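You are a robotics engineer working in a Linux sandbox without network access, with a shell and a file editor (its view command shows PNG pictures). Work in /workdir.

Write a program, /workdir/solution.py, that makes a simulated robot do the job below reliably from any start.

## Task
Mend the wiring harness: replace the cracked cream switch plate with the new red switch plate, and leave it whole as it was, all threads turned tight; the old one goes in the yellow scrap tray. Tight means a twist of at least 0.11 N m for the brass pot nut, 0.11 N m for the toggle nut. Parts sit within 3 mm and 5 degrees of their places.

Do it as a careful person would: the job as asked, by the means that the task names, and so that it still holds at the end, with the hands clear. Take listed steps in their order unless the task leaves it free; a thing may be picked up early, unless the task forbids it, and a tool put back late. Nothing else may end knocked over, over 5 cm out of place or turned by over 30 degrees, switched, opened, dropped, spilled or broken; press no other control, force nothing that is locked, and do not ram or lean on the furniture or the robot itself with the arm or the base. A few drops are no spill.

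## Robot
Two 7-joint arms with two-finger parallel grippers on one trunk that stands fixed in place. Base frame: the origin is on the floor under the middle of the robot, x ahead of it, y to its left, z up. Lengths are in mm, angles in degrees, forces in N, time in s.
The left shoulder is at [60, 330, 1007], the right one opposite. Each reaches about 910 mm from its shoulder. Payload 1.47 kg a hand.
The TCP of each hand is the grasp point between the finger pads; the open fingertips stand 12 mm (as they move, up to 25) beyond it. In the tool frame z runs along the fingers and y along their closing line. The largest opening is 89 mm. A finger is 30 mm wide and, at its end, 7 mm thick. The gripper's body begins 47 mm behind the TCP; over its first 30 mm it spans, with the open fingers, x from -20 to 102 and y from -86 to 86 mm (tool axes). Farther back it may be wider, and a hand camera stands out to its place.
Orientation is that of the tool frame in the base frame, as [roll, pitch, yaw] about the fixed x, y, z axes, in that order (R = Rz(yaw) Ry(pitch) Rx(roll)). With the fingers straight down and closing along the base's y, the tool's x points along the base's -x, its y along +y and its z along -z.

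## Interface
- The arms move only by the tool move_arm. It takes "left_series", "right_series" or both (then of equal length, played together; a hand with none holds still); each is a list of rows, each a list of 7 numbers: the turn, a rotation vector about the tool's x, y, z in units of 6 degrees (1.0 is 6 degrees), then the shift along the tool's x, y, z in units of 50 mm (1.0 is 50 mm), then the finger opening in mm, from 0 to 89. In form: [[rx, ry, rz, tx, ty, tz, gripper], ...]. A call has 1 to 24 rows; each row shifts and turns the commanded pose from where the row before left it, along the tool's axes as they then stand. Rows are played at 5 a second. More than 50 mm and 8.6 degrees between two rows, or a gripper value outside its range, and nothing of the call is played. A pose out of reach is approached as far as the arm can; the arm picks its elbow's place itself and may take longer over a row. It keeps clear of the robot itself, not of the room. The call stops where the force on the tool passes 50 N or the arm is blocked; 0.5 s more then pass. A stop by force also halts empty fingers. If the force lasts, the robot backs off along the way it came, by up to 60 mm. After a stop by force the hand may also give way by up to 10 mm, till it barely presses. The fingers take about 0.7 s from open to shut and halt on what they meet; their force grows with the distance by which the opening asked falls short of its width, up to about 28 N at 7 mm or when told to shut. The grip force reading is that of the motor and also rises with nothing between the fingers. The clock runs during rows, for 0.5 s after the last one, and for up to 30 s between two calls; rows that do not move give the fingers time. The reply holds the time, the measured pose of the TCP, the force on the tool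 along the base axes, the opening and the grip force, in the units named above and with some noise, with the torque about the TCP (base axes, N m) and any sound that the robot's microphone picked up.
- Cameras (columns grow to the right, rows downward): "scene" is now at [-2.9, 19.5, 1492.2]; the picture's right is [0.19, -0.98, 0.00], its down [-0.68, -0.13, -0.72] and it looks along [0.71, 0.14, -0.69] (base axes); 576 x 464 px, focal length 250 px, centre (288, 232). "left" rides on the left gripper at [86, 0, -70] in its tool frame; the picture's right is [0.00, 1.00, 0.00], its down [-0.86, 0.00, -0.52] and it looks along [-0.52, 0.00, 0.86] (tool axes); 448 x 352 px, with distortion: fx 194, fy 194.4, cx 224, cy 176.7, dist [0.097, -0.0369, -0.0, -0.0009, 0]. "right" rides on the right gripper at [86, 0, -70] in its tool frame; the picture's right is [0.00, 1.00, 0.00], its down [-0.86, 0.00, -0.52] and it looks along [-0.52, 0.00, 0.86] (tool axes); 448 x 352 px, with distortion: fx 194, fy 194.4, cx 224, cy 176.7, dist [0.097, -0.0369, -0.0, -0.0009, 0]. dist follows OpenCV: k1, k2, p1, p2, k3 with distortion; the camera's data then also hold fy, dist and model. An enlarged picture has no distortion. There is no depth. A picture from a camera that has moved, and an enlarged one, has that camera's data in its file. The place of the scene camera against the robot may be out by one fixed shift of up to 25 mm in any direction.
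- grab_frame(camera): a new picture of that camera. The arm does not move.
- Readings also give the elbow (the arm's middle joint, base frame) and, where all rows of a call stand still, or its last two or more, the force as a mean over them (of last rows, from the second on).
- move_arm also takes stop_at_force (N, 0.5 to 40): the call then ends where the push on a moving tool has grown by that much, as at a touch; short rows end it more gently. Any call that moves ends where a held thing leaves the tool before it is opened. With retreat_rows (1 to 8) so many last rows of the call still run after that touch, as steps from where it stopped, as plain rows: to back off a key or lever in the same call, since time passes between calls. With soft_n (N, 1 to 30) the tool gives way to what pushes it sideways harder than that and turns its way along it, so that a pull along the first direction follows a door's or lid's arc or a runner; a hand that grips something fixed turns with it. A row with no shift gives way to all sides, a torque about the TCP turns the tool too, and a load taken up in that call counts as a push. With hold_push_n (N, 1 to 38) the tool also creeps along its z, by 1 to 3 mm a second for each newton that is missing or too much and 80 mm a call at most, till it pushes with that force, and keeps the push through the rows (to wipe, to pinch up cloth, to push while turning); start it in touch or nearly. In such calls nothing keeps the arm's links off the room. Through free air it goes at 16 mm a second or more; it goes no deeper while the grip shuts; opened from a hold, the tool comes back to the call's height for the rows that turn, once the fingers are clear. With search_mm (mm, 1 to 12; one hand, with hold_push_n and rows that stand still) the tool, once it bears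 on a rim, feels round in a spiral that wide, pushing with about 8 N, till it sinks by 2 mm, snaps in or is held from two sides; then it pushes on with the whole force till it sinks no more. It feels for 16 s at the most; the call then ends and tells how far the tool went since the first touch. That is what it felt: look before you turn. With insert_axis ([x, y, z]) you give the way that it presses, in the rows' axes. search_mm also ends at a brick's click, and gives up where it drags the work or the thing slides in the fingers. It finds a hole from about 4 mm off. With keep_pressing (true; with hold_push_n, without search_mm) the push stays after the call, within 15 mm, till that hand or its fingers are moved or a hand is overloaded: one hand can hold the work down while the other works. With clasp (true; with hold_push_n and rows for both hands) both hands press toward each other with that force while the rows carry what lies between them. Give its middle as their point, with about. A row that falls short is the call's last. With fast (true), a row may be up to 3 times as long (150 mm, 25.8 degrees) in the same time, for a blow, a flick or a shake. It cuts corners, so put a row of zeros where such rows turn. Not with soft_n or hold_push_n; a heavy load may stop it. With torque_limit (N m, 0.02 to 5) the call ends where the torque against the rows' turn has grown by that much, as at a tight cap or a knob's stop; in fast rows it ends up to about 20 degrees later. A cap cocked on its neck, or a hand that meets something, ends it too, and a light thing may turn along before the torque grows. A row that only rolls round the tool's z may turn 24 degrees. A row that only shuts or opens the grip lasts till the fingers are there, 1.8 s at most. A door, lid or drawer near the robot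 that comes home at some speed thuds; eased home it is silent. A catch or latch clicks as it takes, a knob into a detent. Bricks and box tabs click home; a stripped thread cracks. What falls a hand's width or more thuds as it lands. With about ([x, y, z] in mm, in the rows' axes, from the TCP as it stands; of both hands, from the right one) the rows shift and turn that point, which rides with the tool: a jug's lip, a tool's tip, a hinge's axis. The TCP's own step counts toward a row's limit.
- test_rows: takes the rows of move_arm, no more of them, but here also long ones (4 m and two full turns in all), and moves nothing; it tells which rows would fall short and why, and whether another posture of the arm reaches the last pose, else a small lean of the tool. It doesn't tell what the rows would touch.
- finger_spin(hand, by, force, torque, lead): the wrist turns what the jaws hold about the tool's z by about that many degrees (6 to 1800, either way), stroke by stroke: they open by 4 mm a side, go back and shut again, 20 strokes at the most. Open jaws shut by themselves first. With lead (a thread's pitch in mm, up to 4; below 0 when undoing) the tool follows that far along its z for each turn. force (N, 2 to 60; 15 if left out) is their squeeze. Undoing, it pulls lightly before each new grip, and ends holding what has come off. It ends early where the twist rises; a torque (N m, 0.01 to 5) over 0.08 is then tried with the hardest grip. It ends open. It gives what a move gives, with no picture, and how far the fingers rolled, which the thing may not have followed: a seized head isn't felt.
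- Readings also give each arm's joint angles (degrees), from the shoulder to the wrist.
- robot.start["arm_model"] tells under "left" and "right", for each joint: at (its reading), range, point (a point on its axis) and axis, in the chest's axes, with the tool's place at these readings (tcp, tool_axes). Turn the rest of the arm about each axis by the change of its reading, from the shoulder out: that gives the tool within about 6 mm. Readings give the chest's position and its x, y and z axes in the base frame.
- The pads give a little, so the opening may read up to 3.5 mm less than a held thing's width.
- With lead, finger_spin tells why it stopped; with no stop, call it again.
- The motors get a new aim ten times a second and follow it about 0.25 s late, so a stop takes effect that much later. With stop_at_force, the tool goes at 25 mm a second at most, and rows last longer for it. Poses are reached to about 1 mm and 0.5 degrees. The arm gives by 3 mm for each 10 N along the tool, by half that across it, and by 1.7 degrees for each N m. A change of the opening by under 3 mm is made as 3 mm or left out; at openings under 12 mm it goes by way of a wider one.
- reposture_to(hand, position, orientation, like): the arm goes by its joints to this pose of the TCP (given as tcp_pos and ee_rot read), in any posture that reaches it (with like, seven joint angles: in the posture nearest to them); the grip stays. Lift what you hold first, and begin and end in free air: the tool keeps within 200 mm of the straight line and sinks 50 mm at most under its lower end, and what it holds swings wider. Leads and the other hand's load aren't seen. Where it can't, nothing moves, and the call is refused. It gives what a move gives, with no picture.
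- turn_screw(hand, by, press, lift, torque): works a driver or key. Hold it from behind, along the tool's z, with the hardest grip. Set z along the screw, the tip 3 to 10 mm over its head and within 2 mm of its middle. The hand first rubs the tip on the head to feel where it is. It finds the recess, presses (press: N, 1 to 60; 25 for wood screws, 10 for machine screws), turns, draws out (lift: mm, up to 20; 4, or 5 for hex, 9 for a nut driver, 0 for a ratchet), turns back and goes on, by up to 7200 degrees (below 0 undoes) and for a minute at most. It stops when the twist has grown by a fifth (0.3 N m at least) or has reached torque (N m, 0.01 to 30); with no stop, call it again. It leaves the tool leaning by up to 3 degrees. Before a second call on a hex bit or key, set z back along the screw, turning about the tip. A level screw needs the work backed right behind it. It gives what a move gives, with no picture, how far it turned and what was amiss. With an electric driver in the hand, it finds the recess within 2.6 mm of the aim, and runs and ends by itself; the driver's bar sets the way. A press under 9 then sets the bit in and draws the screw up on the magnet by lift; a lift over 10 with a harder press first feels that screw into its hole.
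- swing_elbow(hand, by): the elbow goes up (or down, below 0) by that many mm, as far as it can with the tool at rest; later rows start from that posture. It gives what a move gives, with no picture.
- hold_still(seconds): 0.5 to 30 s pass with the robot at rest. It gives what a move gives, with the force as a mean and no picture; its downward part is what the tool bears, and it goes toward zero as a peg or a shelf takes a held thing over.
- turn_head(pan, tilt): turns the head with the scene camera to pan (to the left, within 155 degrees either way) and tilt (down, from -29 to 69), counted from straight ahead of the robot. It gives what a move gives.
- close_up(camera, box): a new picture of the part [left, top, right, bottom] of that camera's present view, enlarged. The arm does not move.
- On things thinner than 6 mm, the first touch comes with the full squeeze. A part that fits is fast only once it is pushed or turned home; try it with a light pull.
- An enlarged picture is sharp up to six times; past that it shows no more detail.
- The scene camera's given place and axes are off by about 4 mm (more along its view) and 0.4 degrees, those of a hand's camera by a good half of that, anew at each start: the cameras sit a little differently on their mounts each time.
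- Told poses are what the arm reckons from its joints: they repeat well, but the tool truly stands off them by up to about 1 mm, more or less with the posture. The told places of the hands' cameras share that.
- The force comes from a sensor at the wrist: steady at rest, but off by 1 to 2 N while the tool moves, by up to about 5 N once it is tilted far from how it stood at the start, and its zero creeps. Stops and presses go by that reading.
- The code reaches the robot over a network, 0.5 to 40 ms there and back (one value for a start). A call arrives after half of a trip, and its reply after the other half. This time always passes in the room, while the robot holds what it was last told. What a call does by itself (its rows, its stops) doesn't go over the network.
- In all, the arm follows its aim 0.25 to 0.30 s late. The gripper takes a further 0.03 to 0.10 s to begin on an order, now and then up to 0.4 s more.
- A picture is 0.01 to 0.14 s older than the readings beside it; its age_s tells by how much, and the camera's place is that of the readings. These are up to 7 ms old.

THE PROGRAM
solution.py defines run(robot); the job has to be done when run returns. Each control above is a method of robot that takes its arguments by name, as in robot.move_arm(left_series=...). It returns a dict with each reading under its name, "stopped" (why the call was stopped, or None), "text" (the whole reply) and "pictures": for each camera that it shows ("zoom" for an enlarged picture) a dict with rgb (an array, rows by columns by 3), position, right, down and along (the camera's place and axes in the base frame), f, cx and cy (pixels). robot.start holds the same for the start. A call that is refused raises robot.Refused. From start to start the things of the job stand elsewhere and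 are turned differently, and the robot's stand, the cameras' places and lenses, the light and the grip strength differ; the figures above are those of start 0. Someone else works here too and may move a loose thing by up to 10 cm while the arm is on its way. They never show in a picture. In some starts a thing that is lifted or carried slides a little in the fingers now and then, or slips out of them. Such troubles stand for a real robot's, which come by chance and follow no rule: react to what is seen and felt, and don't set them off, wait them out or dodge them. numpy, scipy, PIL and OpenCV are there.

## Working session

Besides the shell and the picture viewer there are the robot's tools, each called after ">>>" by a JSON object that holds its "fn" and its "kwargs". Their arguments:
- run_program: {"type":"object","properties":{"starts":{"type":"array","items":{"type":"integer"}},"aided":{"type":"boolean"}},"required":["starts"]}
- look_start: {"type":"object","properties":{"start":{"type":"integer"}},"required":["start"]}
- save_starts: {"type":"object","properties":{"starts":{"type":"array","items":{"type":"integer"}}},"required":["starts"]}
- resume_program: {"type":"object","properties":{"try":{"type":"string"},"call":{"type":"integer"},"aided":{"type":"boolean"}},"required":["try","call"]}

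Start 0 reads:
clock: 0.0
left_tcp_pos: [347.3, 181.1, 1169.3]
left_ee_rot: [-180.0, 0.0, 180.0]
left_force: [0.0, 0.0, 0.0]
left_wrist_torque: [0.0, 0.0, 0.0]
left_opening: 88.9
left_finger_force: 0.0
left_joint angles: [51.1, -27.5, -15.9, 108.2, -7.3, 98.4, -144.2]
left_elbow: [13.9, 409.0, 1289.9]
right_tcp_pos: [353.4, -168.9, 1179.4]
right_ee_rot: [-180.0, 0.0, 180.0]
right_force: [0.0, 0.0, 0.0]
right_wrist_torque: [0.0, 0.0, 0.0]
right_opening: 88.9
right_finger_force: 0.0
right_joint angles: [65.8, -26.8, -24.9, 104.1, -11.2, 100.3, -138.7]
right_elbow: [43.0, -420.9, 1290.0]
chest position: [0.1, 0.0, 1007.3]
chest axes: [[1.0, -0.0002, 0.0], [0.0002, 1.0, 0.0], [0.0, 0.0, 1.0]]
head pan, tilt: [11.1, 44.0]
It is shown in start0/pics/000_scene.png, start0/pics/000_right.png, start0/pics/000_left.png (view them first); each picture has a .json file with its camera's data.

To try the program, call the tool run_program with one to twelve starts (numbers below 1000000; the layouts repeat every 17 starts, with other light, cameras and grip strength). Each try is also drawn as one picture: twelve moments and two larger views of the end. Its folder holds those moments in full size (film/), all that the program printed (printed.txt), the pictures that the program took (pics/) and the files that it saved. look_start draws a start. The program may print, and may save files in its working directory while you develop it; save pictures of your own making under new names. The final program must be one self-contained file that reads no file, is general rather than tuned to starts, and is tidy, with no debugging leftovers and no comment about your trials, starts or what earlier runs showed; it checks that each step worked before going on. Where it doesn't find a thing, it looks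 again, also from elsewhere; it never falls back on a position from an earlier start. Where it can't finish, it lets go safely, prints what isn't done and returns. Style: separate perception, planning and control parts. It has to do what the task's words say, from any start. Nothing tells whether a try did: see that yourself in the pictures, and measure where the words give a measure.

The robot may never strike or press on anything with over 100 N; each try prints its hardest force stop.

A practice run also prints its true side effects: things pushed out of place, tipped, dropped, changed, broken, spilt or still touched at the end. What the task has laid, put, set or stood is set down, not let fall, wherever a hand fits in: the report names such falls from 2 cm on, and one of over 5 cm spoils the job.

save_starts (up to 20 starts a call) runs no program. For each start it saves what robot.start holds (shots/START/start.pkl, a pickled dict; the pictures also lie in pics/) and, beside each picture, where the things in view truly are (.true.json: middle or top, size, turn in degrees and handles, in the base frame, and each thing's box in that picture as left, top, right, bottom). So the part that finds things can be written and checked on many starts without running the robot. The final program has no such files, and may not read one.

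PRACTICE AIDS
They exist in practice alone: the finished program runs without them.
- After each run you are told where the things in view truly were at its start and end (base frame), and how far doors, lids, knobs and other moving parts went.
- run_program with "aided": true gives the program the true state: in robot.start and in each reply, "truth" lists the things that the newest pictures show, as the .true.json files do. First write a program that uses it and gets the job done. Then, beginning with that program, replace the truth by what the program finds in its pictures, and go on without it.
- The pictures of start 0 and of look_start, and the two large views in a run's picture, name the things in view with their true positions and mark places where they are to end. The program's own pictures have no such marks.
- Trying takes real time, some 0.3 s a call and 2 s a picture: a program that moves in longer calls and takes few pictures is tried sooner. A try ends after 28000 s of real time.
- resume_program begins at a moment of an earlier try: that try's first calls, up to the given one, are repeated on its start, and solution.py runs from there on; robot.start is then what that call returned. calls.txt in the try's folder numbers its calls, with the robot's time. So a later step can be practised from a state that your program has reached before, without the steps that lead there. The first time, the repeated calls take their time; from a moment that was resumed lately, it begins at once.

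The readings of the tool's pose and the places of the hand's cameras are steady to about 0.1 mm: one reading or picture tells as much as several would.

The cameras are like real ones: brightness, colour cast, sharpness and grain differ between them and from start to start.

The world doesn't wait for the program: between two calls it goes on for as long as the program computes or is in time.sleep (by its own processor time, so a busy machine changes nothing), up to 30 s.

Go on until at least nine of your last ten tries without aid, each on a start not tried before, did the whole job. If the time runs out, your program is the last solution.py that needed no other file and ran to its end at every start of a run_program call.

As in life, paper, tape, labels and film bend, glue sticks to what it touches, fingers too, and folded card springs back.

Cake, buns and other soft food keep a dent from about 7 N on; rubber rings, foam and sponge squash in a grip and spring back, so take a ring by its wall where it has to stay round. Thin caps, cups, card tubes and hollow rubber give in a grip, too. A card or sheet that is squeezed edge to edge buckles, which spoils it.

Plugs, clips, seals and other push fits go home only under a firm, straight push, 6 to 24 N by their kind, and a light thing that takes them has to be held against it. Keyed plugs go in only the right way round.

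```bash
cd /workdir; ls -laR . | head -50; cat start0/pics/*.json; nproc; free -g; python3 --version
```

```text
.:
total 16
drwxr-xr-x  4 agent agent 4096 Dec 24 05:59 .
drwxr-xr-x 22 root  root  4096 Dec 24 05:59 ..
drwxr-xr-x  2 agent agent 4096 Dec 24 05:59 pics
drwxr-xr-x  3 agent agent 4096 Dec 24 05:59 start0

./pics:
total 8
drwxr-xr-x 2 agent agent 4096 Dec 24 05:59 .
drwxr-xr-x 4 agent agent 4096 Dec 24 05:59 ..

./start0:
total 12
drwxr-xr-x 3 agent agent 4096 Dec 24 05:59 .
drwxr-xr-x 4 agent agent 4096 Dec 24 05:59 ..
drwxr-xr-x 2 agent agent 4096 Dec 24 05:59 pics

./start0/pics:
total 780
drwxr-xr-x 2 agent agent   4096 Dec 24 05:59 .
drwxr-xr-x 3 agent agent   4096 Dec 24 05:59 ..
-rw-r--r-- 1 agent agent    268 Jan  1  1970 000_left.json
-rw-r--r-- 1 agent agent 230794 Jan  1  1970 000_left.png
-rw-r--r-- 1 agent agent    272 Jan  1  1970 000_right.json
-rw-r--r-- 1 agent agent 206117 Jan  1  1970 000_right.png
-rw-r--r-- 1 agent agent    194 Jan  1  1970 000_scene.json
-rw-r--r-- 1 agent agent 332132 Jan  1  1970 000_scene.png
{"position": [262.1, 180.7, 1240.0], "right": [0.0011, 1.0, -0.0006], "down": [0.857, -0.0006, 0.5154], "along": [0.5154, -0.001, -0.857], "f": 194.0, "cx": 224.0, "cy": 176.7, "fy": 194.4, "dist": [0.097, -0.0369, -0.0, -0.0009, 0], "model": "radial", "age_s": 0.035}{"position": [267.5, -168.4, 1249.3], "right": [0.0006, 1.0, -0.0002], "down": [0.8565, -0.0004, 0.5163], "along": [0.5163, -0.0005, -0.8565], "f": 194.0, "cx": 224.0, "cy": 176.7, "fy": 194.4, "dist": [0.097, -0.0369, -0.0, -0.0009, 0], "model": "radial", "age_s": 0.024}{"position": [-2.9, 19.5, 1492.2], "right": [0.1922, -0.9814, 0.0], "down": [-0.6818, -0.1335, -0.7193], "along": [0.7059, 0.1382, -0.6947], "f": 249.9, "cx": 288.0, "cy": 232.0, "age_s": 0.035}2
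               total        used        free      shared  buff/cache   available
Mem:               3           0           3           0           0           3
Swap:              0           0           0
Python 3.13.15
```

View /workdir/start0/pics/000_scene.png

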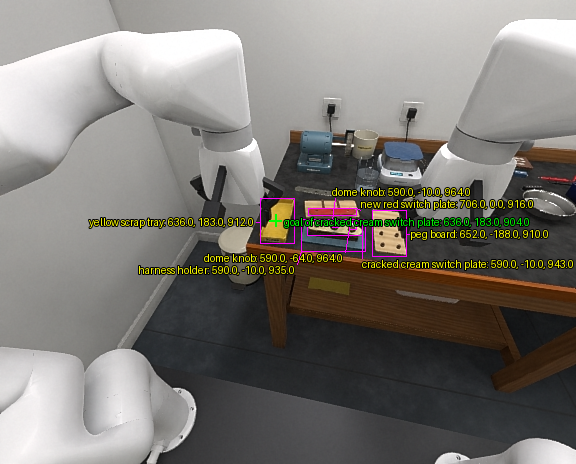

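View /workdir/start0/pics/000_right.png

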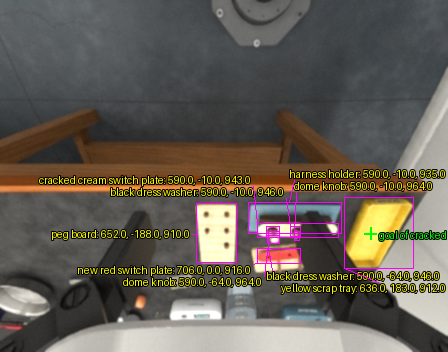

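View /workdir/start0/pics/000_left.png

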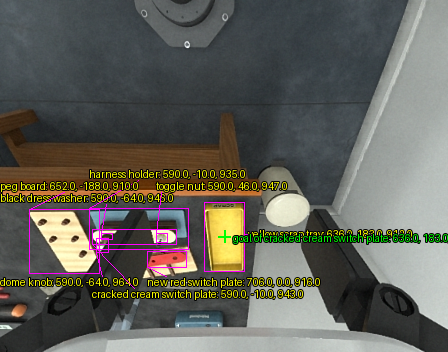

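>>> {"fn": "save_starts", "kwargs": {"starts": [0,1,2,3,4,5,6,7,8,9,10,11,12,13,14,15,16]}}

```text
shots/0: start.pkl, pics/000_scene.true.json, pics/000_right.true.json, pics/000_left.true.json
shots/1: start.pkl, pics/000_scene.true.json, pics/000_right.true.json, pics/000_left.true.json
shots/2: start.pkl, pics/000_scene.true.json, pics/000_right.true.json, pics/000_left.true.json
shots/3: start.pkl, pics/000_scene.true.json, pics/000_right.true.json, pics/000_left.true.json
shots/4: start.pkl, pics/000_scene.true.json, pics/000_right.true.json, pics/000_left.true.json
shots/5: start.pkl, pics/000_scene.true.json, pics/000_right.true.json, pics/000_left.true.json
shots/6: start.pkl, pics/000_scene.true.json, pics/000_right.true.json, pics/000_left.true.json
shots/7: start.pkl, pics/000_scene.true.json, pics/000_right.true.json, pics/000_left.true.json
shots/8: start.pkl, pics/000_scene.true.json, pics/000_right.true.json, pics/000_left.true.json
shots/9: start.pkl, pics/000_scene.true.json, pics/000_right.true.json, pics/000_left.true.json
shots/10: start.pkl, pics/000_scene.true.json, pics/000_right.true.json, pics/000_left.true.json
shots/11: start.pkl, pics/000_scene.true.json, pics/000_right.true.json, pics/000_left.true.json
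shots/12: start.pkl, pics/000_scene.true.json, pics/000_right.true.json, pics/000_left.true.json
shots/13: start.pkl, pics/000_scene.true.json, pics/000_right.true.json, pics/000_left.true.json
shots/14: start.pkl, pics/000_scene.true.json, pics/000_right.true.json, pics/000_left.true.json
shots/15: start.pkl, pics/000_scene.true.json, pics/000_right.true.json, pics/000_left.true.json
shots/16: start.pkl, pics/000_scene.true.json, pics/000_right.true.json, pics/000_left.true.json
```

>>> {"fn": "look_start", "kwargs": {"start": 1}}

```text
clock: 0.0
left_tcp_pos: [359.5, 155.0, 1147.2]
left_ee_rot: [180.0, 0.0, 179.9]
left_force: [0.0, 0.0, 0.0]
left_wrist_torque: [0.0, 0.0, 0.0]
left_opening: 88.8
left_finger_force: 0.1
left_joint angles: [44.1, -23.6, -10.1, 109.8, -4.0, 93.5, -145.5]
left_elbow: [16.0, 384.9, 1295.9]
right_tcp_pos: [362.0, -149.3, 1206.5]
right_ee_rot: [180.0, 0.0, 180.0]
right_force: [0.0, 0.0, 0.0]
right_wrist_torque: [0.0, 0.0, 0.0]
right_opening: 88.8
right_finger_force: 0.1
right_joint angles: [63.0, -20.1, -23.0, 95.0, -7.9, 103.6, -140.6]
right_elbow: [53.1, -388.9, 1299.0]
chest position: [0.0, -0.1, 1007.0]
chest axes: [[1.0, -0.0002, 0.0], [0.0002, 1.0, 0.0], [0.0, 0.0, 1.0]]
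head pan, tilt: [8.5, 48.0]
pictures: runs/002_start1/pics/000_scene.png, runs/002_start1/pics/000_right.png, runs/002_start1/pics/000_left.png
```

```bash
cd /workdir; ls -R shots/0; cat shots/0/pics/000_scene.true.json; echo; cat shots/0/pics/000_right.true.json; echo; cat shots/0/pics/000_left.true.json; python3 -c "
import pickle
s=pickle.load(open('shots/0/start.pkl','rb'))
for k,v in s.items():
    if k=='pictures':
        for c,p in v.items(): print(c,{a:(b if a!='rgb' else b.shape) for a,b in p.items()})
    else: print(k,repr(v))
"
```

```text
shots/0:
pics
start.pkl

shots/0/pics:
000_left.json
000_left.png
000_left.true.json
000_right.json
000_right.png
000_right.true.json
000_scene.json
000_scene.png
000_scene.true.json
{"time_s": 0.0, "things": [{"name": "new red switch plate", "centre": [706.0, 0.0, 916.0], "size": [170.0, 38.0, 2.0], "yaw": -79.0, "tilt": 0, "foot_top_z": [915.0, 917.0], "box": [308, 208, 356, 215]}, {"name": "black dress washer", "centre": [590.0, -10.0, 946.0], "size": [26.0, 26.0, 4.0], "yaw": -90.0, "tilt": 0, "foot_top_z": [944.0, 948.0]}, {"name": "black dress washer", "centre": [590.0, -64.0, 946.0], "size": [26.0, 26.0, 4.0], "yaw": -90.0, "tilt": 0, "foot_top_z": [944.0, 948.0]}, {"name": "dome knob", "centre": [590.0, -10.0, 964.0], "size": [19.0, 19.0, 18.0], "yaw": -90.0, "tilt": 0, "foot_top_z": [955.0, 973.0], "box": [332, 220, 338, 227]}, {"name": "dome knob", "centre": [590.0, -64.0, 964.0], "size": [19.0, 19.0, 18.0], "yaw": -90.0, "tilt": 0, "foot_top_z": [955.0, 973.0], "box": [349, 222, 356, 229]}, {"name": "toggle nut", "centre": [590.0, 46.0, 947.0], "size": [20.0, 20.0, 6.0], "yaw": -90.0, "tilt": 0, "foot_top_z": [944.0, 950.0]}, {"name": "cracked cream switch plate", "centre": [590.0, -10.0, 943.0], "size": [170.0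, 38.0, 2.0], "yaw": -90.0, "tilt": 0, "foot_top_z": [942.0, 944.0], "box": [307, 221, 362, 235]}, {"name": "scrap", "top": [636.0, 183.0, 904.0], "size": [78.0, 202.0], "yaw": -88.0}, {"name": "yellow scrap tray", "centre": [636.0, 183.0, 912.0], "size": [84.0, 208.0, 24.0], "yaw": -88.0, "tilt": 0, "foot_top_z": [900.0, 924.0], "box": [260, 198, 294, 243]}, {"name": "harness holder", "centre": [590.0, -10.0, 935.0], "size": [200.0, 84.0, 70.0], "yaw": -90.0, "tilt": 0, "foot_top_z": [900.0, 970.0], "box": [301, 219, 365, 251]}, {"name": "peg board", "centre": [652.0, -188.0, 910.0], "size": [92.0, 204.0, 20.0], "yaw": -90.0, "tilt": 0, "foot_top_z": [900.0, 920.0], "box": [372, 210, 406, 256]}]}
{"time_s": 0.0, "things": [{"name": "new red switch plate", "centre": [706.0, 0.0, 916.0], "size": [170.0, 38.0, 2.0], "yaw": -79.0, "tilt": 0, "foot_top_z": [915.0, 917.0], "box": [257, 248, 300, 263]}, {"name": "black dress washer", "centre": [590.0, -10.0, 946.0], "size": [26.0, 26.0, 4.0], "yaw": -90.0, "tilt": 0, "foot_top_z": [944.0, 948.0], "box": [290, 226, 300, 236]}, {"name": "black dress washer", "centre": [590.0, -64.0, 946.0], "size": [26.0, 26.0, 4.0], "yaw": -90.0, "tilt": 0, "foot_top_z": [944.0, 948.0], "box": [266, 226, 279, 235]}, {"name": "dome knob", "centre": [590.0, -10.0, 964.0], "size": [19.0, 19.0, 18.0], "yaw": -90.0, "tilt": 0, "foot_top_z": [955.0, 973.0], "box": [294, 231, 299, 240]}, {"name": "dome knob", "centre": [590.0, -64.0, 964.0], "size": [19.0, 19.0, 18.0], "yaw": -90.0, "tilt": 0, "foot_top_z": [955.0, 973.0], "box": [268, 231, 279, 243]}, {"name": "toggle nut", "centre": [590.0, 46.0, 947.0], "size": [20.0, 20.0, 6.0], "yaw": -90.0, "tilt": 0, "foot_top_z": [944.0, 950.0]}, {"name": "cracked cream switch plate", "centre": [590.0, -10.0,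 943.0], "size": [170.0, 38.0, 2.0], "yaw": -90.0, "tilt": 0, "foot_top_z": [942.0, 944.0], "box": [257, 223, 338, 237]}, {"name": "scrap", "top": [636.0, 183.0, 904.0], "size": [78.0, 202.0], "yaw": -88.0}, {"name": "yellow scrap tray", "centre": [636.0, 183.0, 912.0], "size": [84.0, 208.0, 24.0], "yaw": -88.0, "tilt": 0, "foot_top_z": [900.0, 924.0], "box": [344, 197, 413, 268]}, {"name": "harness holder", "centre": [590.0, -10.0, 935.0], "size": [200.0, 84.0, 70.0], "yaw": -90.0, "tilt": 0, "foot_top_z": [900.0, 970.0], "box": [248, 202, 341, 233]}, {"name": "peg board", "centre": [652.0, -188.0, 910.0], "size": [92.0, 204.0, 20.0], "yaw": -90.0, "tilt": 0, "foot_top_z": [900.0, 920.0], "box": [196, 203, 236, 262]}]}
{"time_s": 0.0, "things": [{"name": "new red switch plate", "centre": [706.0, 0.0, 916.0], "size": [170.0, 38.0, 2.0], "yaw": -79.0, "tilt": 0, "foot_top_z": [915.0, 917.0], "box": [147, 251, 186, 267]}, {"name": "black dress washer", "centre": [590.0, -10.0, 946.0], "size": [26.0, 26.0, 4.0], "yaw": -90.0, "tilt": 0, "foot_top_z": [944.0, 948.0]}, {"name": "black dress washer", "centre": [590.0, -64.0, 946.0], "size": [26.0, 26.0, 4.0], "yaw": -90.0, "tilt": 0, "foot_top_z": [944.0, 948.0], "box": [101, 233, 112, 239]}, {"name": "dome knob", "centre": [590.0, -10.0, 964.0], "size": [19.0, 19.0, 18.0], "yaw": -90.0, "tilt": 0, "foot_top_z": [955.0, 973.0]}, {"name": "dome knob", "centre": [590.0, -64.0, 964.0], "size": [19.0, 19.0, 18.0], "yaw": -90.0, "tilt": 0, "foot_top_z": [955.0, 973.0], "box": [96, 238, 108, 252]}, {"name": "toggle nut", "centre": [590.0, 46.0, 947.0], "size": [20.0, 20.0, 6.0], "yaw": -90.0, "tilt": 0, "foot_top_z": [944.0, 950.0], "box": [156, 233, 167, 242]}, {"name": "cracked cream switch plate", "centre": [590.0, -10.0, 943.0],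 "size": [170.0, 38.0, 2.0], "yaw": -90.0, "tilt": 0, "foot_top_z": [942.0, 944.0], "box": [92, 229, 176, 244]}, {"name": "scrap", "top": [636.0, 183.0, 904.0], "size": [78.0, 202.0], "yaw": -88.0}, {"name": "yellow scrap tray", "centre": [636.0, 183.0, 912.0], "size": [84.0, 208.0, 24.0], "yaw": -88.0, "tilt": 0, "foot_top_z": [900.0, 924.0], "box": [204, 202, 244, 271]}, {"name": "harness holder", "centre": [590.0, -10.0, 935.0], "size": [200.0, 84.0, 70.0], "yaw": -90.0, "tilt": 0, "foot_top_z": [900.0, 970.0], "box": [89, 208, 188, 249]}, {"name": "peg board", "centre": [652.0, -188.0, 910.0], "size": [92.0, 204.0, 20.0], "yaw": -90.0, "tilt": 0, "foot_top_z": [900.0, 920.0], "box": [29, 209, 99, 273]}]}stopped None
text 'clock: 0.0\nleft_tcp_pos: [347.3, 181.1, 1169.3]\nleft_ee_rot: [-180.0, 0.0, 180.0]\nleft_force: [0.0, 0.0, 0.0]\nleft_wrist_torque: [0.0, 0.0, 0.0]\nleft_opening: 88.9\nleft_finger_force: 0.0\nleft_joint angles: [51.1, -27.5, -15.9, 108.2, -7.3, 98.4, -144.2]\nleft_elbow: [13.9, 409.0, 1289.9]\nright_tcp_pos: [353.4, -168.9, 1179.4]\nright_ee_rot: [-180.0, 0.0, 180.0]\nright_force: [0.0, 0.0, 0.0]\nright_wrist_torque: [0.0, 0.0, 0.0]\nright_opening: 88.9\nright_finger_force: 0.0\nright_joint angles: [65.8, -26.8, -24.9, 104.1, -11.2, 100.3, -138.7]\nright_elbow: [43.0, -420.9, 1290.0]\nchest position: [0.1, 0.0, 1007.3]\nchest axes: [[1.0, -0.0002, 0.0], [0.0002, 1.0, 0.0], [0.0, 0.0, 1.0]]\nhead pan, tilt: [11.1, 44.0]'
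clock 0.0
left_tcp_pos [347.3, 181.1, 1169.3]
left_ee_rot [-180.0, 0.0, 180.0]
left_force [0.0, 0.0, 0.0]
left_wrist_torque [0.0, 0.0, 0.0]
left_opening 88.9
left_finger_force 0.0
left_joint angles [51.1, -27.5, -15.9, 108.2, -7.3, 98.4, -144.2]
left_elbow [13.9, 409.0, 1289.9]
right_tcp_pos [353.4, -168.9, 1179.4]
right_ee_rot [-180.0, 0.0, 180.0]
right_force [0.0, 0.0, 0.0]
right_wrist_torque [0.0, 0.0, 0.0]
right_opening 88.9
right_finger_force 0.0
right_joint angles [65.8, -26.8, -24.9, 104.1, -11.2, 100.3, -138.7]
right_elbow [43.0, -420.9, 1290.0]
chest position [0.1, 0.0, 1007.3]
chest axes [[1.0, -0.0002, 0.0], [0.0002, 1.0, 0.0], [0.0, 0.0, 1.0]]
head pan, tilt [11.1, 44.0]
scene {'position': array([  -2.9,   19.5, 1492.2]), 'right': array([ 0.1922, -0.9814,  0.    ]), 'down': array([-0.6818, -0.1335, -0.7193]), 'along': array([ 0.7059,  0.1382, -0.6947]), 'f': 249.9, 'cx': 288.0, 'cy': 232.0, 'age_s': 0.035, 'rgb': (464, 576, 3)}
right {'position': array([ 267.5, -168.4, 1249.3]), 'right': array([ 6.e-04,  1.e+00, -2.e-04]), 'down': array([ 8.565e-01, -4.000e-04,  5.163e-01]), 'along': array([ 5.163e-01, -5.000e-04, -8.565e-01]), 'f': 194.0, 'cx': 224.0, 'cy': 176.7, 'fy': 194.4, 'dist': array([ 0.097 , -0.0369, -0.    , -0.0009,  0.    ]), 'model': 'radial', 'age_s': 0.024, 'rgb': (352, 448, 3)}
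left {'position': array([ 262.1,  180.7, 1240. ]), 'right': array([ 1.1e-03,  1.0e+00, -6.0e-04]), 'down': array([ 8.570e-01, -6.000e-04,  5.154e-01]), 'along': array([ 0.5154, -0.001 , -0.857 ]), 'f': 194.0, 'cx': 224.0, 'cy': 176.7, 'fy': 194.4, 'dist': array([ 0.097 , -0.0369, -0.    , -0.0009,  0.    ]), 'model': 'radial', 'age_s': 0.035, 'rgb': (352, 448, 3)}
arm_model {'left': {'at': [51.08, -27.5, -15.9, 108.15, -7.29, 98.38, -144.19], 'range': [[-175.0, 175.0], [-116.0, 118.0], [-175.0, 175.0], [-3.0, 181.0], [-175.0, 175.0], [-95.0, 178.0], [-175.0, 175.0]], 'point': [[60.0, 330.0, 0.0], [60.0, 330.0, 0.0], [-25.0, 435.3, 259.9], [14.3, 409.5, 283.2], [285.8, 225.7, 409.1], [285.8, 225.7, 409.1], [347.3, 181.1, 312.1]], 'axis': [[0.0, 0.0, -1.0], [0.778, 0.6282, 0.0], [0.2901, -0.3593, -0.887], [0.5957, 0.7932, -0.1265], [-0.8021, 0.5791, -0.1457], [0.5855, 0.8107, -0.001], [0.0006, 0.0008, 1.0]], 'slides': [False, False, False, False, False, False, False], 'tcp': [347.2, 181.0, 162.3], 'tool_axes': [[-1.0, 0.0005, 0.0006], [0.0005, 1.0, -0.0008], [-0.0006, -0.0008, -1.0]]}, 'right': {'at': [65.82, -26.8, -24.92, 104.11, -11.16, 100.32, -138.73], 'range': [[-175.0, 175.0], [-116.0, 118.0], [-175.0, 175.0], [-3.0, 181.0], [-175.0, 175.0], [-95.0, 178.0], [-175.0, 175.0]], 'point': [[60.0, -330.0, 0.0], [60.0, -330.0, 0.0], [5.9, -450.5, 261.5], [43.5, -420.8, 283.0], [296.4, -218.7, 419.1], [296.4, -218.7, 419.1], [353.5, -168.6, 322.1]], 'axis': [[0.0, 0.0, 1.0], [-0.9123, 0.4096, 0.0], [-0.1847, -0.4113, 0.8926], [-0.6733, 0.7146, 0.19], [0.7394, 0.6491, 0.1789], [-0.6597, 0.7516, -0.0005], [0.0001, -0.0005, -1.0]], 'slides': [False, False, False, False, False, False, False], 'tcp': [353.5, -168.7, 172.3], 'tool_axes': [[-1.0, -0.0001, -0.0001], [-0.0001, 1.0,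 -0.0005], [0.0001, -0.0005, -1.0]]}}
```

View /workdir/runs/002_start1/pics/000_scene.png

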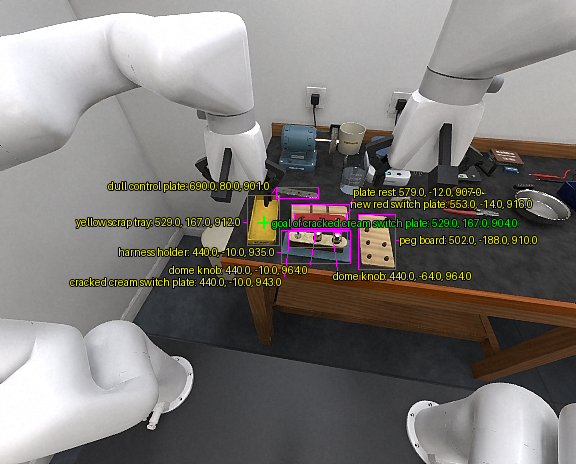

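```bash
cd /workdir; cat > tab.py <<'E'
import json,pickle,sys
for s in map(int,sys.argv[1:]):
    T={}
    for c in ['scene','left','right']:
        for t in json.load(open(f'shots/{s}/pics/000_{c}.true.json'))['things']:
            T[(t['name'],tuple(t.get('centre',t.get('top'))))]=t
    st=pickle.load(open(f'shots/{s}/start.pkl','rb'))
    print('== start',s,st['left_tcp_pos'],st['right_tcp_pos'],st['head pan, tilt'],st['chest position'],st['pictures']['scene']['f'],st['pictures']['left']['f'],st['pictures']['right']['f'])
    for k in sorted(T):
        if k[0] in('scrap',):continue
        t=T[k];print('   ',k[0],k[1],t['size'],t['yaw'])
E
python3 tab.py $(seq 0 16)
python3 -c "
import pickle,cv2,numpy as np
ims=[]
for s in range(17):
    st=pickle.load(open(f'shots/{s}/start.pkl','rb'))
    ims.append(st['pictures']['scene']['rgb'][100:330,170:490])
ims.append(ims[0]*0);ims+= [ims[-1]]*2
m=np.vstack([np.hstack(ims[i*4:i*4+4]) for i in range(5)])
cv2.imwrite('pics/all.png',cv2.resize(m[...,::-1],None,fx=1.4,fy=1.4,interpolation=cv2.INTER_CUBIC))
"
```

```text
== start 0 [347.3, 181.1, 1169.3] [353.4, -168.9, 1179.4] [11.1, 44.0] [0.1, 0.0, 1007.3] 249.9 194.0 194.0
    black dress washer (590.0, -64.0, 946.0) [26.0, 26.0, 4.0] -90.0
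    black dress washer (590.0, -10.0, 946.0) [26.0, 26.0, 4.0] -90.0
    cracked cream switch plate (590.0, -10.0, 943.0) [170.0, 38.0, 2.0] -90.0
    dome knob (590.0, -64.0, 964.0) [19.0, 19.0, 18.0] -90.0
    dome knob (590.0, -10.0, 964.0) [19.0, 19.0, 18.0] -90.0
    harness holder (590.0, -10.0, 935.0) [200.0, 84.0, 70.0] -90.0
    new red switch plate (706.0, 0.0, 916.0) [170.0, 38.0, 2.0] -79.0
    peg board (652.0, -188.0, 910.0) [92.0, 204.0, 20.0] -90.0
    toggle nut (590.0, 46.0, 947.0) [20.0, 20.0, 6.0] -90.0
    yellow scrap tray (636.0, 183.0, 912.0) [84.0, 208.0, 24.0] -88.0
== start 1 [359.5, 155.0, 1147.2] [362.0, -149.3, 1206.5] [8.5, 48.0] [0.0, -0.1, 1007.0] 237.9 194.0 194.0
    black dress washer (440.0, -64.0, 946.0) [26.0, 26.0, 4.0] -90.0
    black dress washer (440.0, -10.0, 946.0) [26.0, 26.0, 4.0] -90.0
    brass pot nut (440.0, -64.0, 951.0) [17.0, 17.0, 5.0] -90.0
    brass pot nut (440.0, -10.0, 951.0) [17.0, 17.0, 5.0] -90.0
    cracked cream switch plate (440.0, -10.0, 943.0) [170.0, 38.0, 2.0] -90.0
    dome knob (440.0, -64.0, 964.0) [19.0, 19.0, 18.0] -90.0
    dome knob (440.0, -10.0, 964.0) [19.0, 19.0, 18.0] -90.0
    dull control plate (690.0, 80.0, 901.0) [160.0, 32.0, 2.0] -95.0
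    harness holder (440.0, -10.0, 935.0) [200.0, 84.0, 70.0] -90.0
    new red switch plate (553.0, -14.0, 916.0) [170.0, 38.0, 2.0] -85.0
    peg board (502.0, -188.0, 910.0) [92.0, 204.0, 20.0] -90.0
    plate rest (579.0, -12.0, 907.0) [190.0, 96.0, 15.0] -85.0
    toggle nut (440.0, 46.0, 947.0) [20.0, 20.0, 6.0] -90.0
    yellow scrap tray (529.0, 167.0, 912.0) [84.0, 208.0, 24.0] -83.0
== start 2 [376.2, 110.1, 1204.3] [422.4, -259.8, 1188.8] [-7.4, 46.4] [0.1, 0.0, 1007.0] 247.7 194.0 194.0
    black dress washer (540.0, -164.0, 946.0) [26.0, 26.0, 4.0] -90.0
    black dress washer (540.0, -110.0, 946.0) [26.0, 26.0, 4.0] -90.0
    brass pot nut (540.0, -164.0, 951.0) [17.0, 17.0, 5.0] -90.0
    cracked cream switch plate (540.0, -110.0, 943.0) [170.0, 38.0, 2.0] -90.0
    dome knob (540.0, -164.0, 964.0) [19.0, 19.0, 18.0] -90.0
    dome knob (540.0, -110.0, 964.0) [19.0, 19.0, 18.0] -90.0
    harness holder (540.0, -110.0, 935.0) [200.0, 84.0, 70.0] -90.0
    new red switch plate (648.0, -107.0, 916.0) [170.0, 38.0, 2.0] -97.0
    peg board (602.0, -288.0, 910.0) [92.0, 204.0, 20.0] -90.0
    plate rest (674.0, -110.0, 907.0) [190.0, 96.0, 15.0] -97.0
    toggle nut (540.0, -54.0, 947.0) [20.0, 20.0, 6.0] -90.0
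    yellow scrap tray (600.0, 82.0, 912.0) [84.0, 208.0, 24.0] -87.0
== start 3 [352.1, 170.3, 1157.7] [346.9, -181.4, 1229.6] [1.4, 43.8] [0.1, -0.2, 1007.1] 238.4 194.0 194.0
    black dress washer (590.0, -64.0, 946.0) [26.0, 26.0, 4.0] -90.0
    black dress washer (590.0, -10.0, 946.0) [26.0, 26.0, 4.0] -90.0
    cracked cream switch plate (590.0, -10.0, 943.0) [170.0, 38.0, 2.0] -90.0
    dome knob (590.0, -64.0, 964.0) [19.0, 19.0, 18.0] -90.0
    dome knob (590.0, -10.0, 964.0) [19.0, 19.0, 18.0] -90.0
    harness holder (590.0, -10.0, 935.0) [200.0, 84.0, 70.0] -90.0
    new red switch plate (708.0, 18.0, 916.0) [170.0, 38.0, 2.0] -94.0
    peg board (652.0, -188.0, 910.0) [92.0, 204.0, 20.0] -90.0
    toggle nut (590.0, 46.0, 947.0) [20.0, 20.0, 6.0] -90.0
    yellow scrap tray (664.0, 187.0, 912.0) [84.0, 208.0, 24.0] -84.0
== start 4 [372.1, 120.2, 1204.4] [354.7, -164.1, 1217.4] [-1.2, 47.8] [-0.3, 0.1, 1006.9] 252.6 194.0 194.0
    black dress washer (490.0, -114.0, 946.0) [26.0, 26.0, 4.0] -90.0
    black dress washer (490.0, -60.0, 946.0) [26.0, 26.0, 4.0] -90.0
    cracked cream switch plate (490.0, -60.0, 943.0) [170.0, 38.0, 2.0] -90.0
    dome knob (490.0, -114.0, 964.0) [19.0, 19.0, 18.0] -90.0
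    dome knob (490.0, -60.0, 964.0) [19.0, 19.0, 18.0] -90.0
    harness holder (490.0, -60.0, 935.0) [200.0, 84.0, 70.0] -90.0
    new red switch plate (590.0, -75.0, 916.0) [170.0, 38.0, 2.0] -78.0
    peg board (552.0, -238.0, 910.0) [92.0, 204.0, 20.0] -90.0
    plate rest (616.0, -69.0, 907.0) [190.0, 96.0, 15.0] -78.0
    toggle nut (490.0, -4.0, 947.0) [20.0, 20.0, 6.0] -90.0
    yellow scrap tray (536.0, 127.0, 912.0) [84.0, 208.0, 24.0] -77.0
== start 5 [371.4, 125.3, 1188.3] [331.0, -208.8, 1178.3] [-3.4, 43.5] [0.0, 0.1, 1007.0] 241.3 194.0 194.0
    black dress washer (540.0, -164.0, 946.0) [26.0, 26.0, 4.0] -90.0
    black dress washer (540.0, -110.0, 946.0) [26.0, 26.0, 4.0] -90.0
    brass pot nut (540.0, -164.0, 951.0) [17.0, 17.0, 5.0] -90.0
    brass pot nut (540.0, -110.0, 951.0) [17.0, 17.0, 5.0] -90.0
    cracked cream switch plate (540.0, -110.0, 943.0) [170.0, 38.0, 2.0] -90.0
    dome knob (540.0, -164.0, 964.0) [19.0, 19.0, 18.0] -90.0
    dome knob (540.0, -110.0, 964.0) [19.0, 19.0, 18.0] -90.0
    harness holder (540.0, -110.0, 935.0) [200.0, 84.0, 70.0] -90.0
    new red switch plate (656.0, -102.0, 916.0) [170.0, 38.0, 2.0] -100.0
    peg board (602.0, -288.0, 910.0) [92.0, 204.0, 20.0] -90.0
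    toggle nut (540.0, -54.0, 947.0) [20.0, 20.0, 6.0] -90.0
    yellow scrap tray (598.0, 76.0, 912.0) [84.0, 208.0, 24.0] -104.0
== start 6 [371.9, 122.9, 1230.5] [330.0, -210.6, 1248.8] [-2.2, 41.8] [-0.2, 0.0, 1007.1] 228.1 194.0 194.0
    black dress washer (640.0, -114.0, 946.0) [26.0, 26.0, 4.0] -90.0
    black dress washer (640.0, -60.0, 946.0) [26.0, 26.0, 4.0] -90.0
    cracked cream switch plate (640.0, -60.0, 943.0) [170.0, 38.0, 2.0] -90.0
    dome knob (640.0, -114.0, 964.0) [19.0, 19.0, 18.0] -90.0
    dome knob (640.0, -60.0, 964.0) [19.0, 19.0, 18.0] -90.0
    new red switch plate (744.0, -71.0, 916.0) [170.0, 38.0, 2.0] -83.0
    toggle nut (640.0, -4.0, 947.0) [20.0, 20.0, 6.0] -90.0
== start 7 [318.5, 37.6, 1210.4] [332.0, -208.3, 1151.8] [-2.7, 47.3] [-0.0, -0.1, 1007.2] 293.9 194.0 194.0
    black dress washer (490.0, -164.0, 946.0) [26.0, 26.0, 4.0] -90.0
    black dress washer (490.0, -110.0, 946.0) [26.0, 26.0, 4.0] -90.0
    brass pot nut (490.0, -110.0, 951.0) [17.0, 17.0, 5.0] -90.0
    cracked cream switch plate (490.0, -110.0, 943.0) [170.0, 38.0, 2.0] -90.0
    dome knob (490.0, -164.0, 964.0) [19.0, 19.0, 18.0] -90.0
    dome knob (490.0, -110.0, 964.0) [19.0, 19.0, 18.0] -90.0
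    harness holder (490.0, -110.0, 935.0) [200.0, 84.0, 70.0] -90.0
    new red switch plate (584.0, -108.0, 916.0) [170.0, 38.0, 2.0] -92.0
    peg board (552.0, -288.0, 910.0) [92.0, 204.0, 20.0] -90.0
    plate rest (610.0, -109.0, 907.0) [190.0, 96.0, 15.0] -92.0
    toggle nut (490.0, -54.0, 947.0) [20.0, 20.0, 6.0] -90.0
    yellow scrap tray (542.0, 75.0, 912.0) [84.0, 208.0, 24.0] -91.0
== start 8 [386.3, 67.6, 1186.0] [338.6, -196.8, 1209.3] [-6.7, 45.6] [-0.3, 0.1, 1007.0] 231.2 194.0 194.0
    black dress washer (540.0, -164.0, 946.0) [26.0, 26.0, 4.0] -90.0
    black dress washer (540.0, -110.0, 946.0) [26.0, 26.0, 4.0] -90.0
    brass pot nut (540.0, -164.0, 951.0) [17.0, 17.0, 5.0] -90.0
    cracked cream switch plate (540.0, -110.0, 943.0) [170.0, 38.0, 2.0] -90.0
    dome knob (540.0, -164.0, 964.0) [19.0, 19.0, 18.0] -90.0
    dome knob (540.0, -110.0, 964.0) [19.0, 19.0, 18.0] -90.0
    harness holder (540.0, -110.0, 935.0) [200.0, 84.0, 70.0] -90.0
    new red switch plate (641.0, -113.0, 916.0) [170.0, 38.0, 2.0] -101.0
    peg board (602.0, -288.0, 910.0) [92.0, 204.0, 20.0] -90.0
    plate rest (667.0, -118.0, 907.0) [190.0, 96.0, 15.0] -101.0
    toggle nut (540.0, -54.0, 947.0) [20.0, 20.0, 6.0] -90.0
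    yellow scrap tray (613.0, 74.0, 912.0) [84.0, 208.0, 24.0] -83.0
== start 9 [364.5, 142.6, 1168.9] [363.9, -143.8, 1176.2] [3.0, 41.3] [0.0, -0.1, 1007.1] 226.0 194.0 194.0
    black dress washer (640.0, -64.0, 946.0) [26.0, 26.0, 4.0] -90.0
    black dress washer (640.0, -10.0, 946.0) [26.0, 26.0, 4.0] -90.0
    cracked cream switch plate (640.0, -10.0, 943.0) [170.0, 38.0, 2.0] -90.0
    dome knob (640.0, -64.0, 964.0) [19.0, 19.0, 18.0] -90.0
    dome knob (640.0, -10.0, 964.0) [19.0, 19.0, 18.0] -90.0
    harness holder (640.0, -10.0, 935.0) [200.0, 84.0, 70.0] -90.0
    new red switch plate (726.0, -8.0, 916.0) [170.0, 38.0, 2.0] -94.0
    peg board (702.0, -188.0, 910.0) [92.0, 204.0, 20.0] -90.0
    toggle nut (640.0, 46.0, 947.0) [20.0, 20.0, 6.0] -90.0
    yellow scrap tray (683.0, 174.0, 912.0) [84.0, 208.0, 24.0] -84.0
== start 10 [372.3, 121.8, 1186.1] [338.1, -197.9, 1148.0] [2.0, 33.5] [0.0, 0.0, 1006.9] 241.5 194.0 194.0
    black dress washer (540.0, -114.0, 946.0) [26.0, 26.0, 4.0] -90.0
    black dress washer (540.0, -60.0, 946.0) [26.0, 26.0, 4.0] -90.0
    brass pot nut (540.0, -114.0, 951.0) [17.0, 17.0, 5.0] -90.0
    brass pot nut (540.0, -60.0, 951.0) [17.0, 17.0, 5.0] -90.0
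    cracked cream switch plate (540.0, -60.0, 943.0) [170.0, 38.0, 2.0] -90.0
    dome knob (540.0, -114.0, 964.0) [19.0, 19.0, 18.0] -90.0
    dome knob (540.0, -60.0, 964.0) [19.0, 19.0, 18.0] -90.0
    harness holder (540.0, -60.0, 935.0) [200.0, 84.0, 70.0] -90.0
    new red switch plate (676.0, -65.0, 916.0) [170.0, 38.0, 2.0] -91.0
    peg board (602.0, -238.0, 910.0) [92.0, 204.0, 20.0] -90.0
    toggle nut (540.0, -4.0, 947.0) [20.0, 20.0, 6.0] -90.0
    yellow scrap tray (630.0, 130.0, 912.0) [84.0, 208.0, 24.0] -100.0
== start 11 [368.3, 130.8, 1210.4] [352.8, -169.8, 1165.3] [-10.3, 29.3] [-0.2, -0.1, 1006.9] 231.3 194.0 194.0
    black dress washer (590.0, -114.0, 946.0) [26.0, 26.0, 4.0] -90.0
    black dress washer (590.0, -60.0, 946.0) [26.0, 26.0, 4.0] -90.0
    cracked cream switch plate (590.0, -60.0, 943.0) [170.0, 38.0, 2.0] -90.0
    dome knob (590.0, -114.0, 964.0) [19.0, 19.0, 18.0] -90.0
    dome knob (590.0, -60.0, 964.0) [19.0, 19.0, 18.0] -90.0
    harness holder (590.0, -60.0, 935.0) [200.0, 84.0, 70.0] -90.0
    new red switch plate (703.0, -54.0, 916.0) [170.0, 38.0, 2.0] -78.0
    peg board (652.0, -238.0, 910.0) [92.0, 204.0, 20.0] -90.0
    toggle nut (590.0, -4.0, 947.0) [20.0, 20.0, 6.0] -90.0
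    yellow scrap tray (682.0, 133.0, 912.0) [84.0, 208.0, 24.0] -86.0
== start 12 [364.1, 146.0, 1186.8] [368.9, -131.3, 1191.1] [4.5, 43.8] [-0.1, -0.0, 1006.9] 250.3 194.0 194.0
    black dress washer (540.0, -64.0, 946.0) [26.0, 26.0, 4.0] -90.0
    black dress washer (540.0, -10.0, 946.0) [26.0, 26.0, 4.0] -90.0
    cracked cream switch plate (540.0, -10.0, 943.0) [170.0, 38.0, 2.0] -90.0
    dome knob (540.0, -64.0, 964.0) [19.0, 19.0, 18.0] -90.0
    dome knob (540.0, -10.0, 964.0) [19.0, 19.0, 18.0] -90.0
    harness holder (540.0, -10.0, 935.0) [200.0, 84.0, 70.0] -90.0
    new red switch plate (652.0, -17.0, 916.0) [170.0, 38.0, 2.0] -77.0
    peg board (602.0, -188.0, 910.0) [92.0, 204.0, 20.0] -90.0
    plate rest (677.0, -12.0, 907.0) [190.0, 96.0, 15.0] -77.0
    toggle nut (540.0, 46.0, 947.0) [20.0, 20.0, 6.0] -90.0
    yellow scrap tray (624.0, 157.0, 912.0) [84.0, 208.0, 24.0] -91.0
== start 13 [317.3, 44.5, 1164.0] [317.2, -228.9, 1250.1] [-5.0, 49.1] [0.3, -0.0, 1007.0] 283.9 194.0 194.0
    black dress washer (440.0, -164.0, 946.0) [26.0, 26.0, 4.0] -90.0
    black dress washer (440.0, -110.0, 946.0) [26.0, 26.0, 4.0] -90.0
    brass pot nut (440.0, -164.0, 951.0) [17.0, 17.0, 5.0] -90.0
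    cracked cream switch plate (440.0, -110.0, 943.0) [170.0, 38.0, 2.0] -90.0
    dome knob (440.0, -164.0, 964.0) [19.0, 19.0, 18.0] -90.0
    dome knob (440.0, -110.0, 964.0) [19.0, 19.0, 18.0] -90.0
    harness holder (440.0, -110.0, 935.0) [200.0, 84.0, 70.0] -90.0
    new red switch plate (554.0, -119.0, 916.0) [170.0, 38.0, 2.0] -80.0
    peg board (502.0, -288.0, 910.0) [92.0, 204.0, 20.0] -90.0
    plate rest (579.0, -114.0, 907.0) [190.0, 96.0, 15.0] -80.0
    toggle nut (440.0, -54.0, 947.0) [20.0, 20.0, 6.0] -90.0
    yellow scrap tray (505.0, 73.0, 912.0) [84.0, 208.0, 24.0] -93.0
== start 14 [312.5, 71.4, 1249.4] [305.8, -244.2, 1168.2] [-8.8, 42.7] [-0.1, 0.1, 1007.0] 270.2 194.0 194.0
    black dress washer (590.0, -214.0, 946.0) [26.0, 26.0, 4.0] -90.0
    black dress washer (590.0, -160.0, 946.0) [26.0, 26.0, 4.0] -90.0
    cracked cream switch plate (590.0, -160.0, 943.0) [170.0, 38.0, 2.0] -90.0
    dome knob (590.0, -214.0, 964.0) [19.0, 19.0, 18.0] -90.0
    dome knob (590.0, -160.0, 964.0) [19.0, 19.0, 18.0] -90.0
    harness holder (590.0, -160.0, 935.0) [200.0, 84.0, 70.0] -90.0
    new red switch plate (709.0, -159.0, 916.0) [170.0, 38.0, 2.0] -93.0
    peg board (652.0, -338.0, 910.0) [92.0, 204.0, 20.0] -90.0
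    toggle nut (590.0, -104.0, 947.0) [20.0, 20.0, 6.0] -90.0
== start 15 [349.5, 176.5, 1194.7] [373.7, -117.1, 1243.0] [16.7, 46.2] [0.0, -0.1, 1007.1] 226.2 194.0 194.0
    black dress washer (490.0, -14.0, 946.0) [26.0, 26.0, 4.0] -90.0
    black dress washer (490.0, 40.0, 946.0) [26.0, 26.0, 4.0] -90.0
    cracked cream switch plate (490.0, 40.0, 943.0) [170.0, 38.0, 2.0] -90.0
    dome knob (490.0, -14.0, 964.0) [19.0, 19.0, 18.0] -90.0
    dome knob (490.0, 40.0, 964.0) [19.0, 19.0, 18.0] -90.0
    harness holder (490.0, 40.0, 935.0) [200.0, 84.0, 70.0] -90.0
    new red switch plate (611.0, 51.0, 916.0) [170.0, 38.0, 2.0] -93.0
    peg board (552.0, -138.0, 910.0) [92.0, 204.0, 20.0] -90.0
    plate rest (637.0, 49.0, 907.0) [190.0, 96.0, 15.0] -93.0
    toggle nut (490.0, 96.0, 947.0) [20.0, 20.0, 6.0] -90.0
    yellow scrap tray (548.0, 230.0, 912.0) [84.0, 208.0, 24.0] -100.0
== start 16 [384.9, 72.9, 1175.6] [318.1, -228.4, 1190.7] [-7.3, 48.3] [0.0, -0.1, 1006.9] 218.6 194.0 194.0
    black dress washer (490.0, -164.0, 946.0) [26.0, 26.0, 4.0] -90.0
    black dress washer (490.0, -110.0, 946.0) [26.0, 26.0, 4.0] -90.0
    brass pot nut (490.0, -164.0, 951.0) [17.0, 17.0, 5.0] -90.0
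    brass pot nut (490.0, -110.0, 951.0) [17.0, 17.0, 5.0] -90.0
    cracked cream switch plate (490.0, -110.0, 943.0) [170.0, 38.0, 2.0] -90.0
    dome knob (490.0, -164.0, 964.0) [19.0, 19.0, 18.0] -90.0
    dome knob (490.0, -110.0, 964.0) [19.0, 19.0, 18.0] -90.0
    harness holder (490.0, -110.0, 935.0) [200.0, 84.0, 70.0] -90.0
    new red switch plate (584.0, -115.0, 916.0) [170.0, 38.0, 2.0] -90.0
    peg board (552.0, -288.0, 910.0) [92.0, 204.0, 20.0] -90.0
    plate rest (610.0, -115.0, 907.0) [190.0, 96.0, 15.0] -90.0
    toggle nut (490.0, -54.0, 947.0) [20.0, 20.0, 6.0] -90.0
    yellow scrap tray (554.0, 76.0, 912.0) [84.0, 208.0, 24.0] -85.0
```

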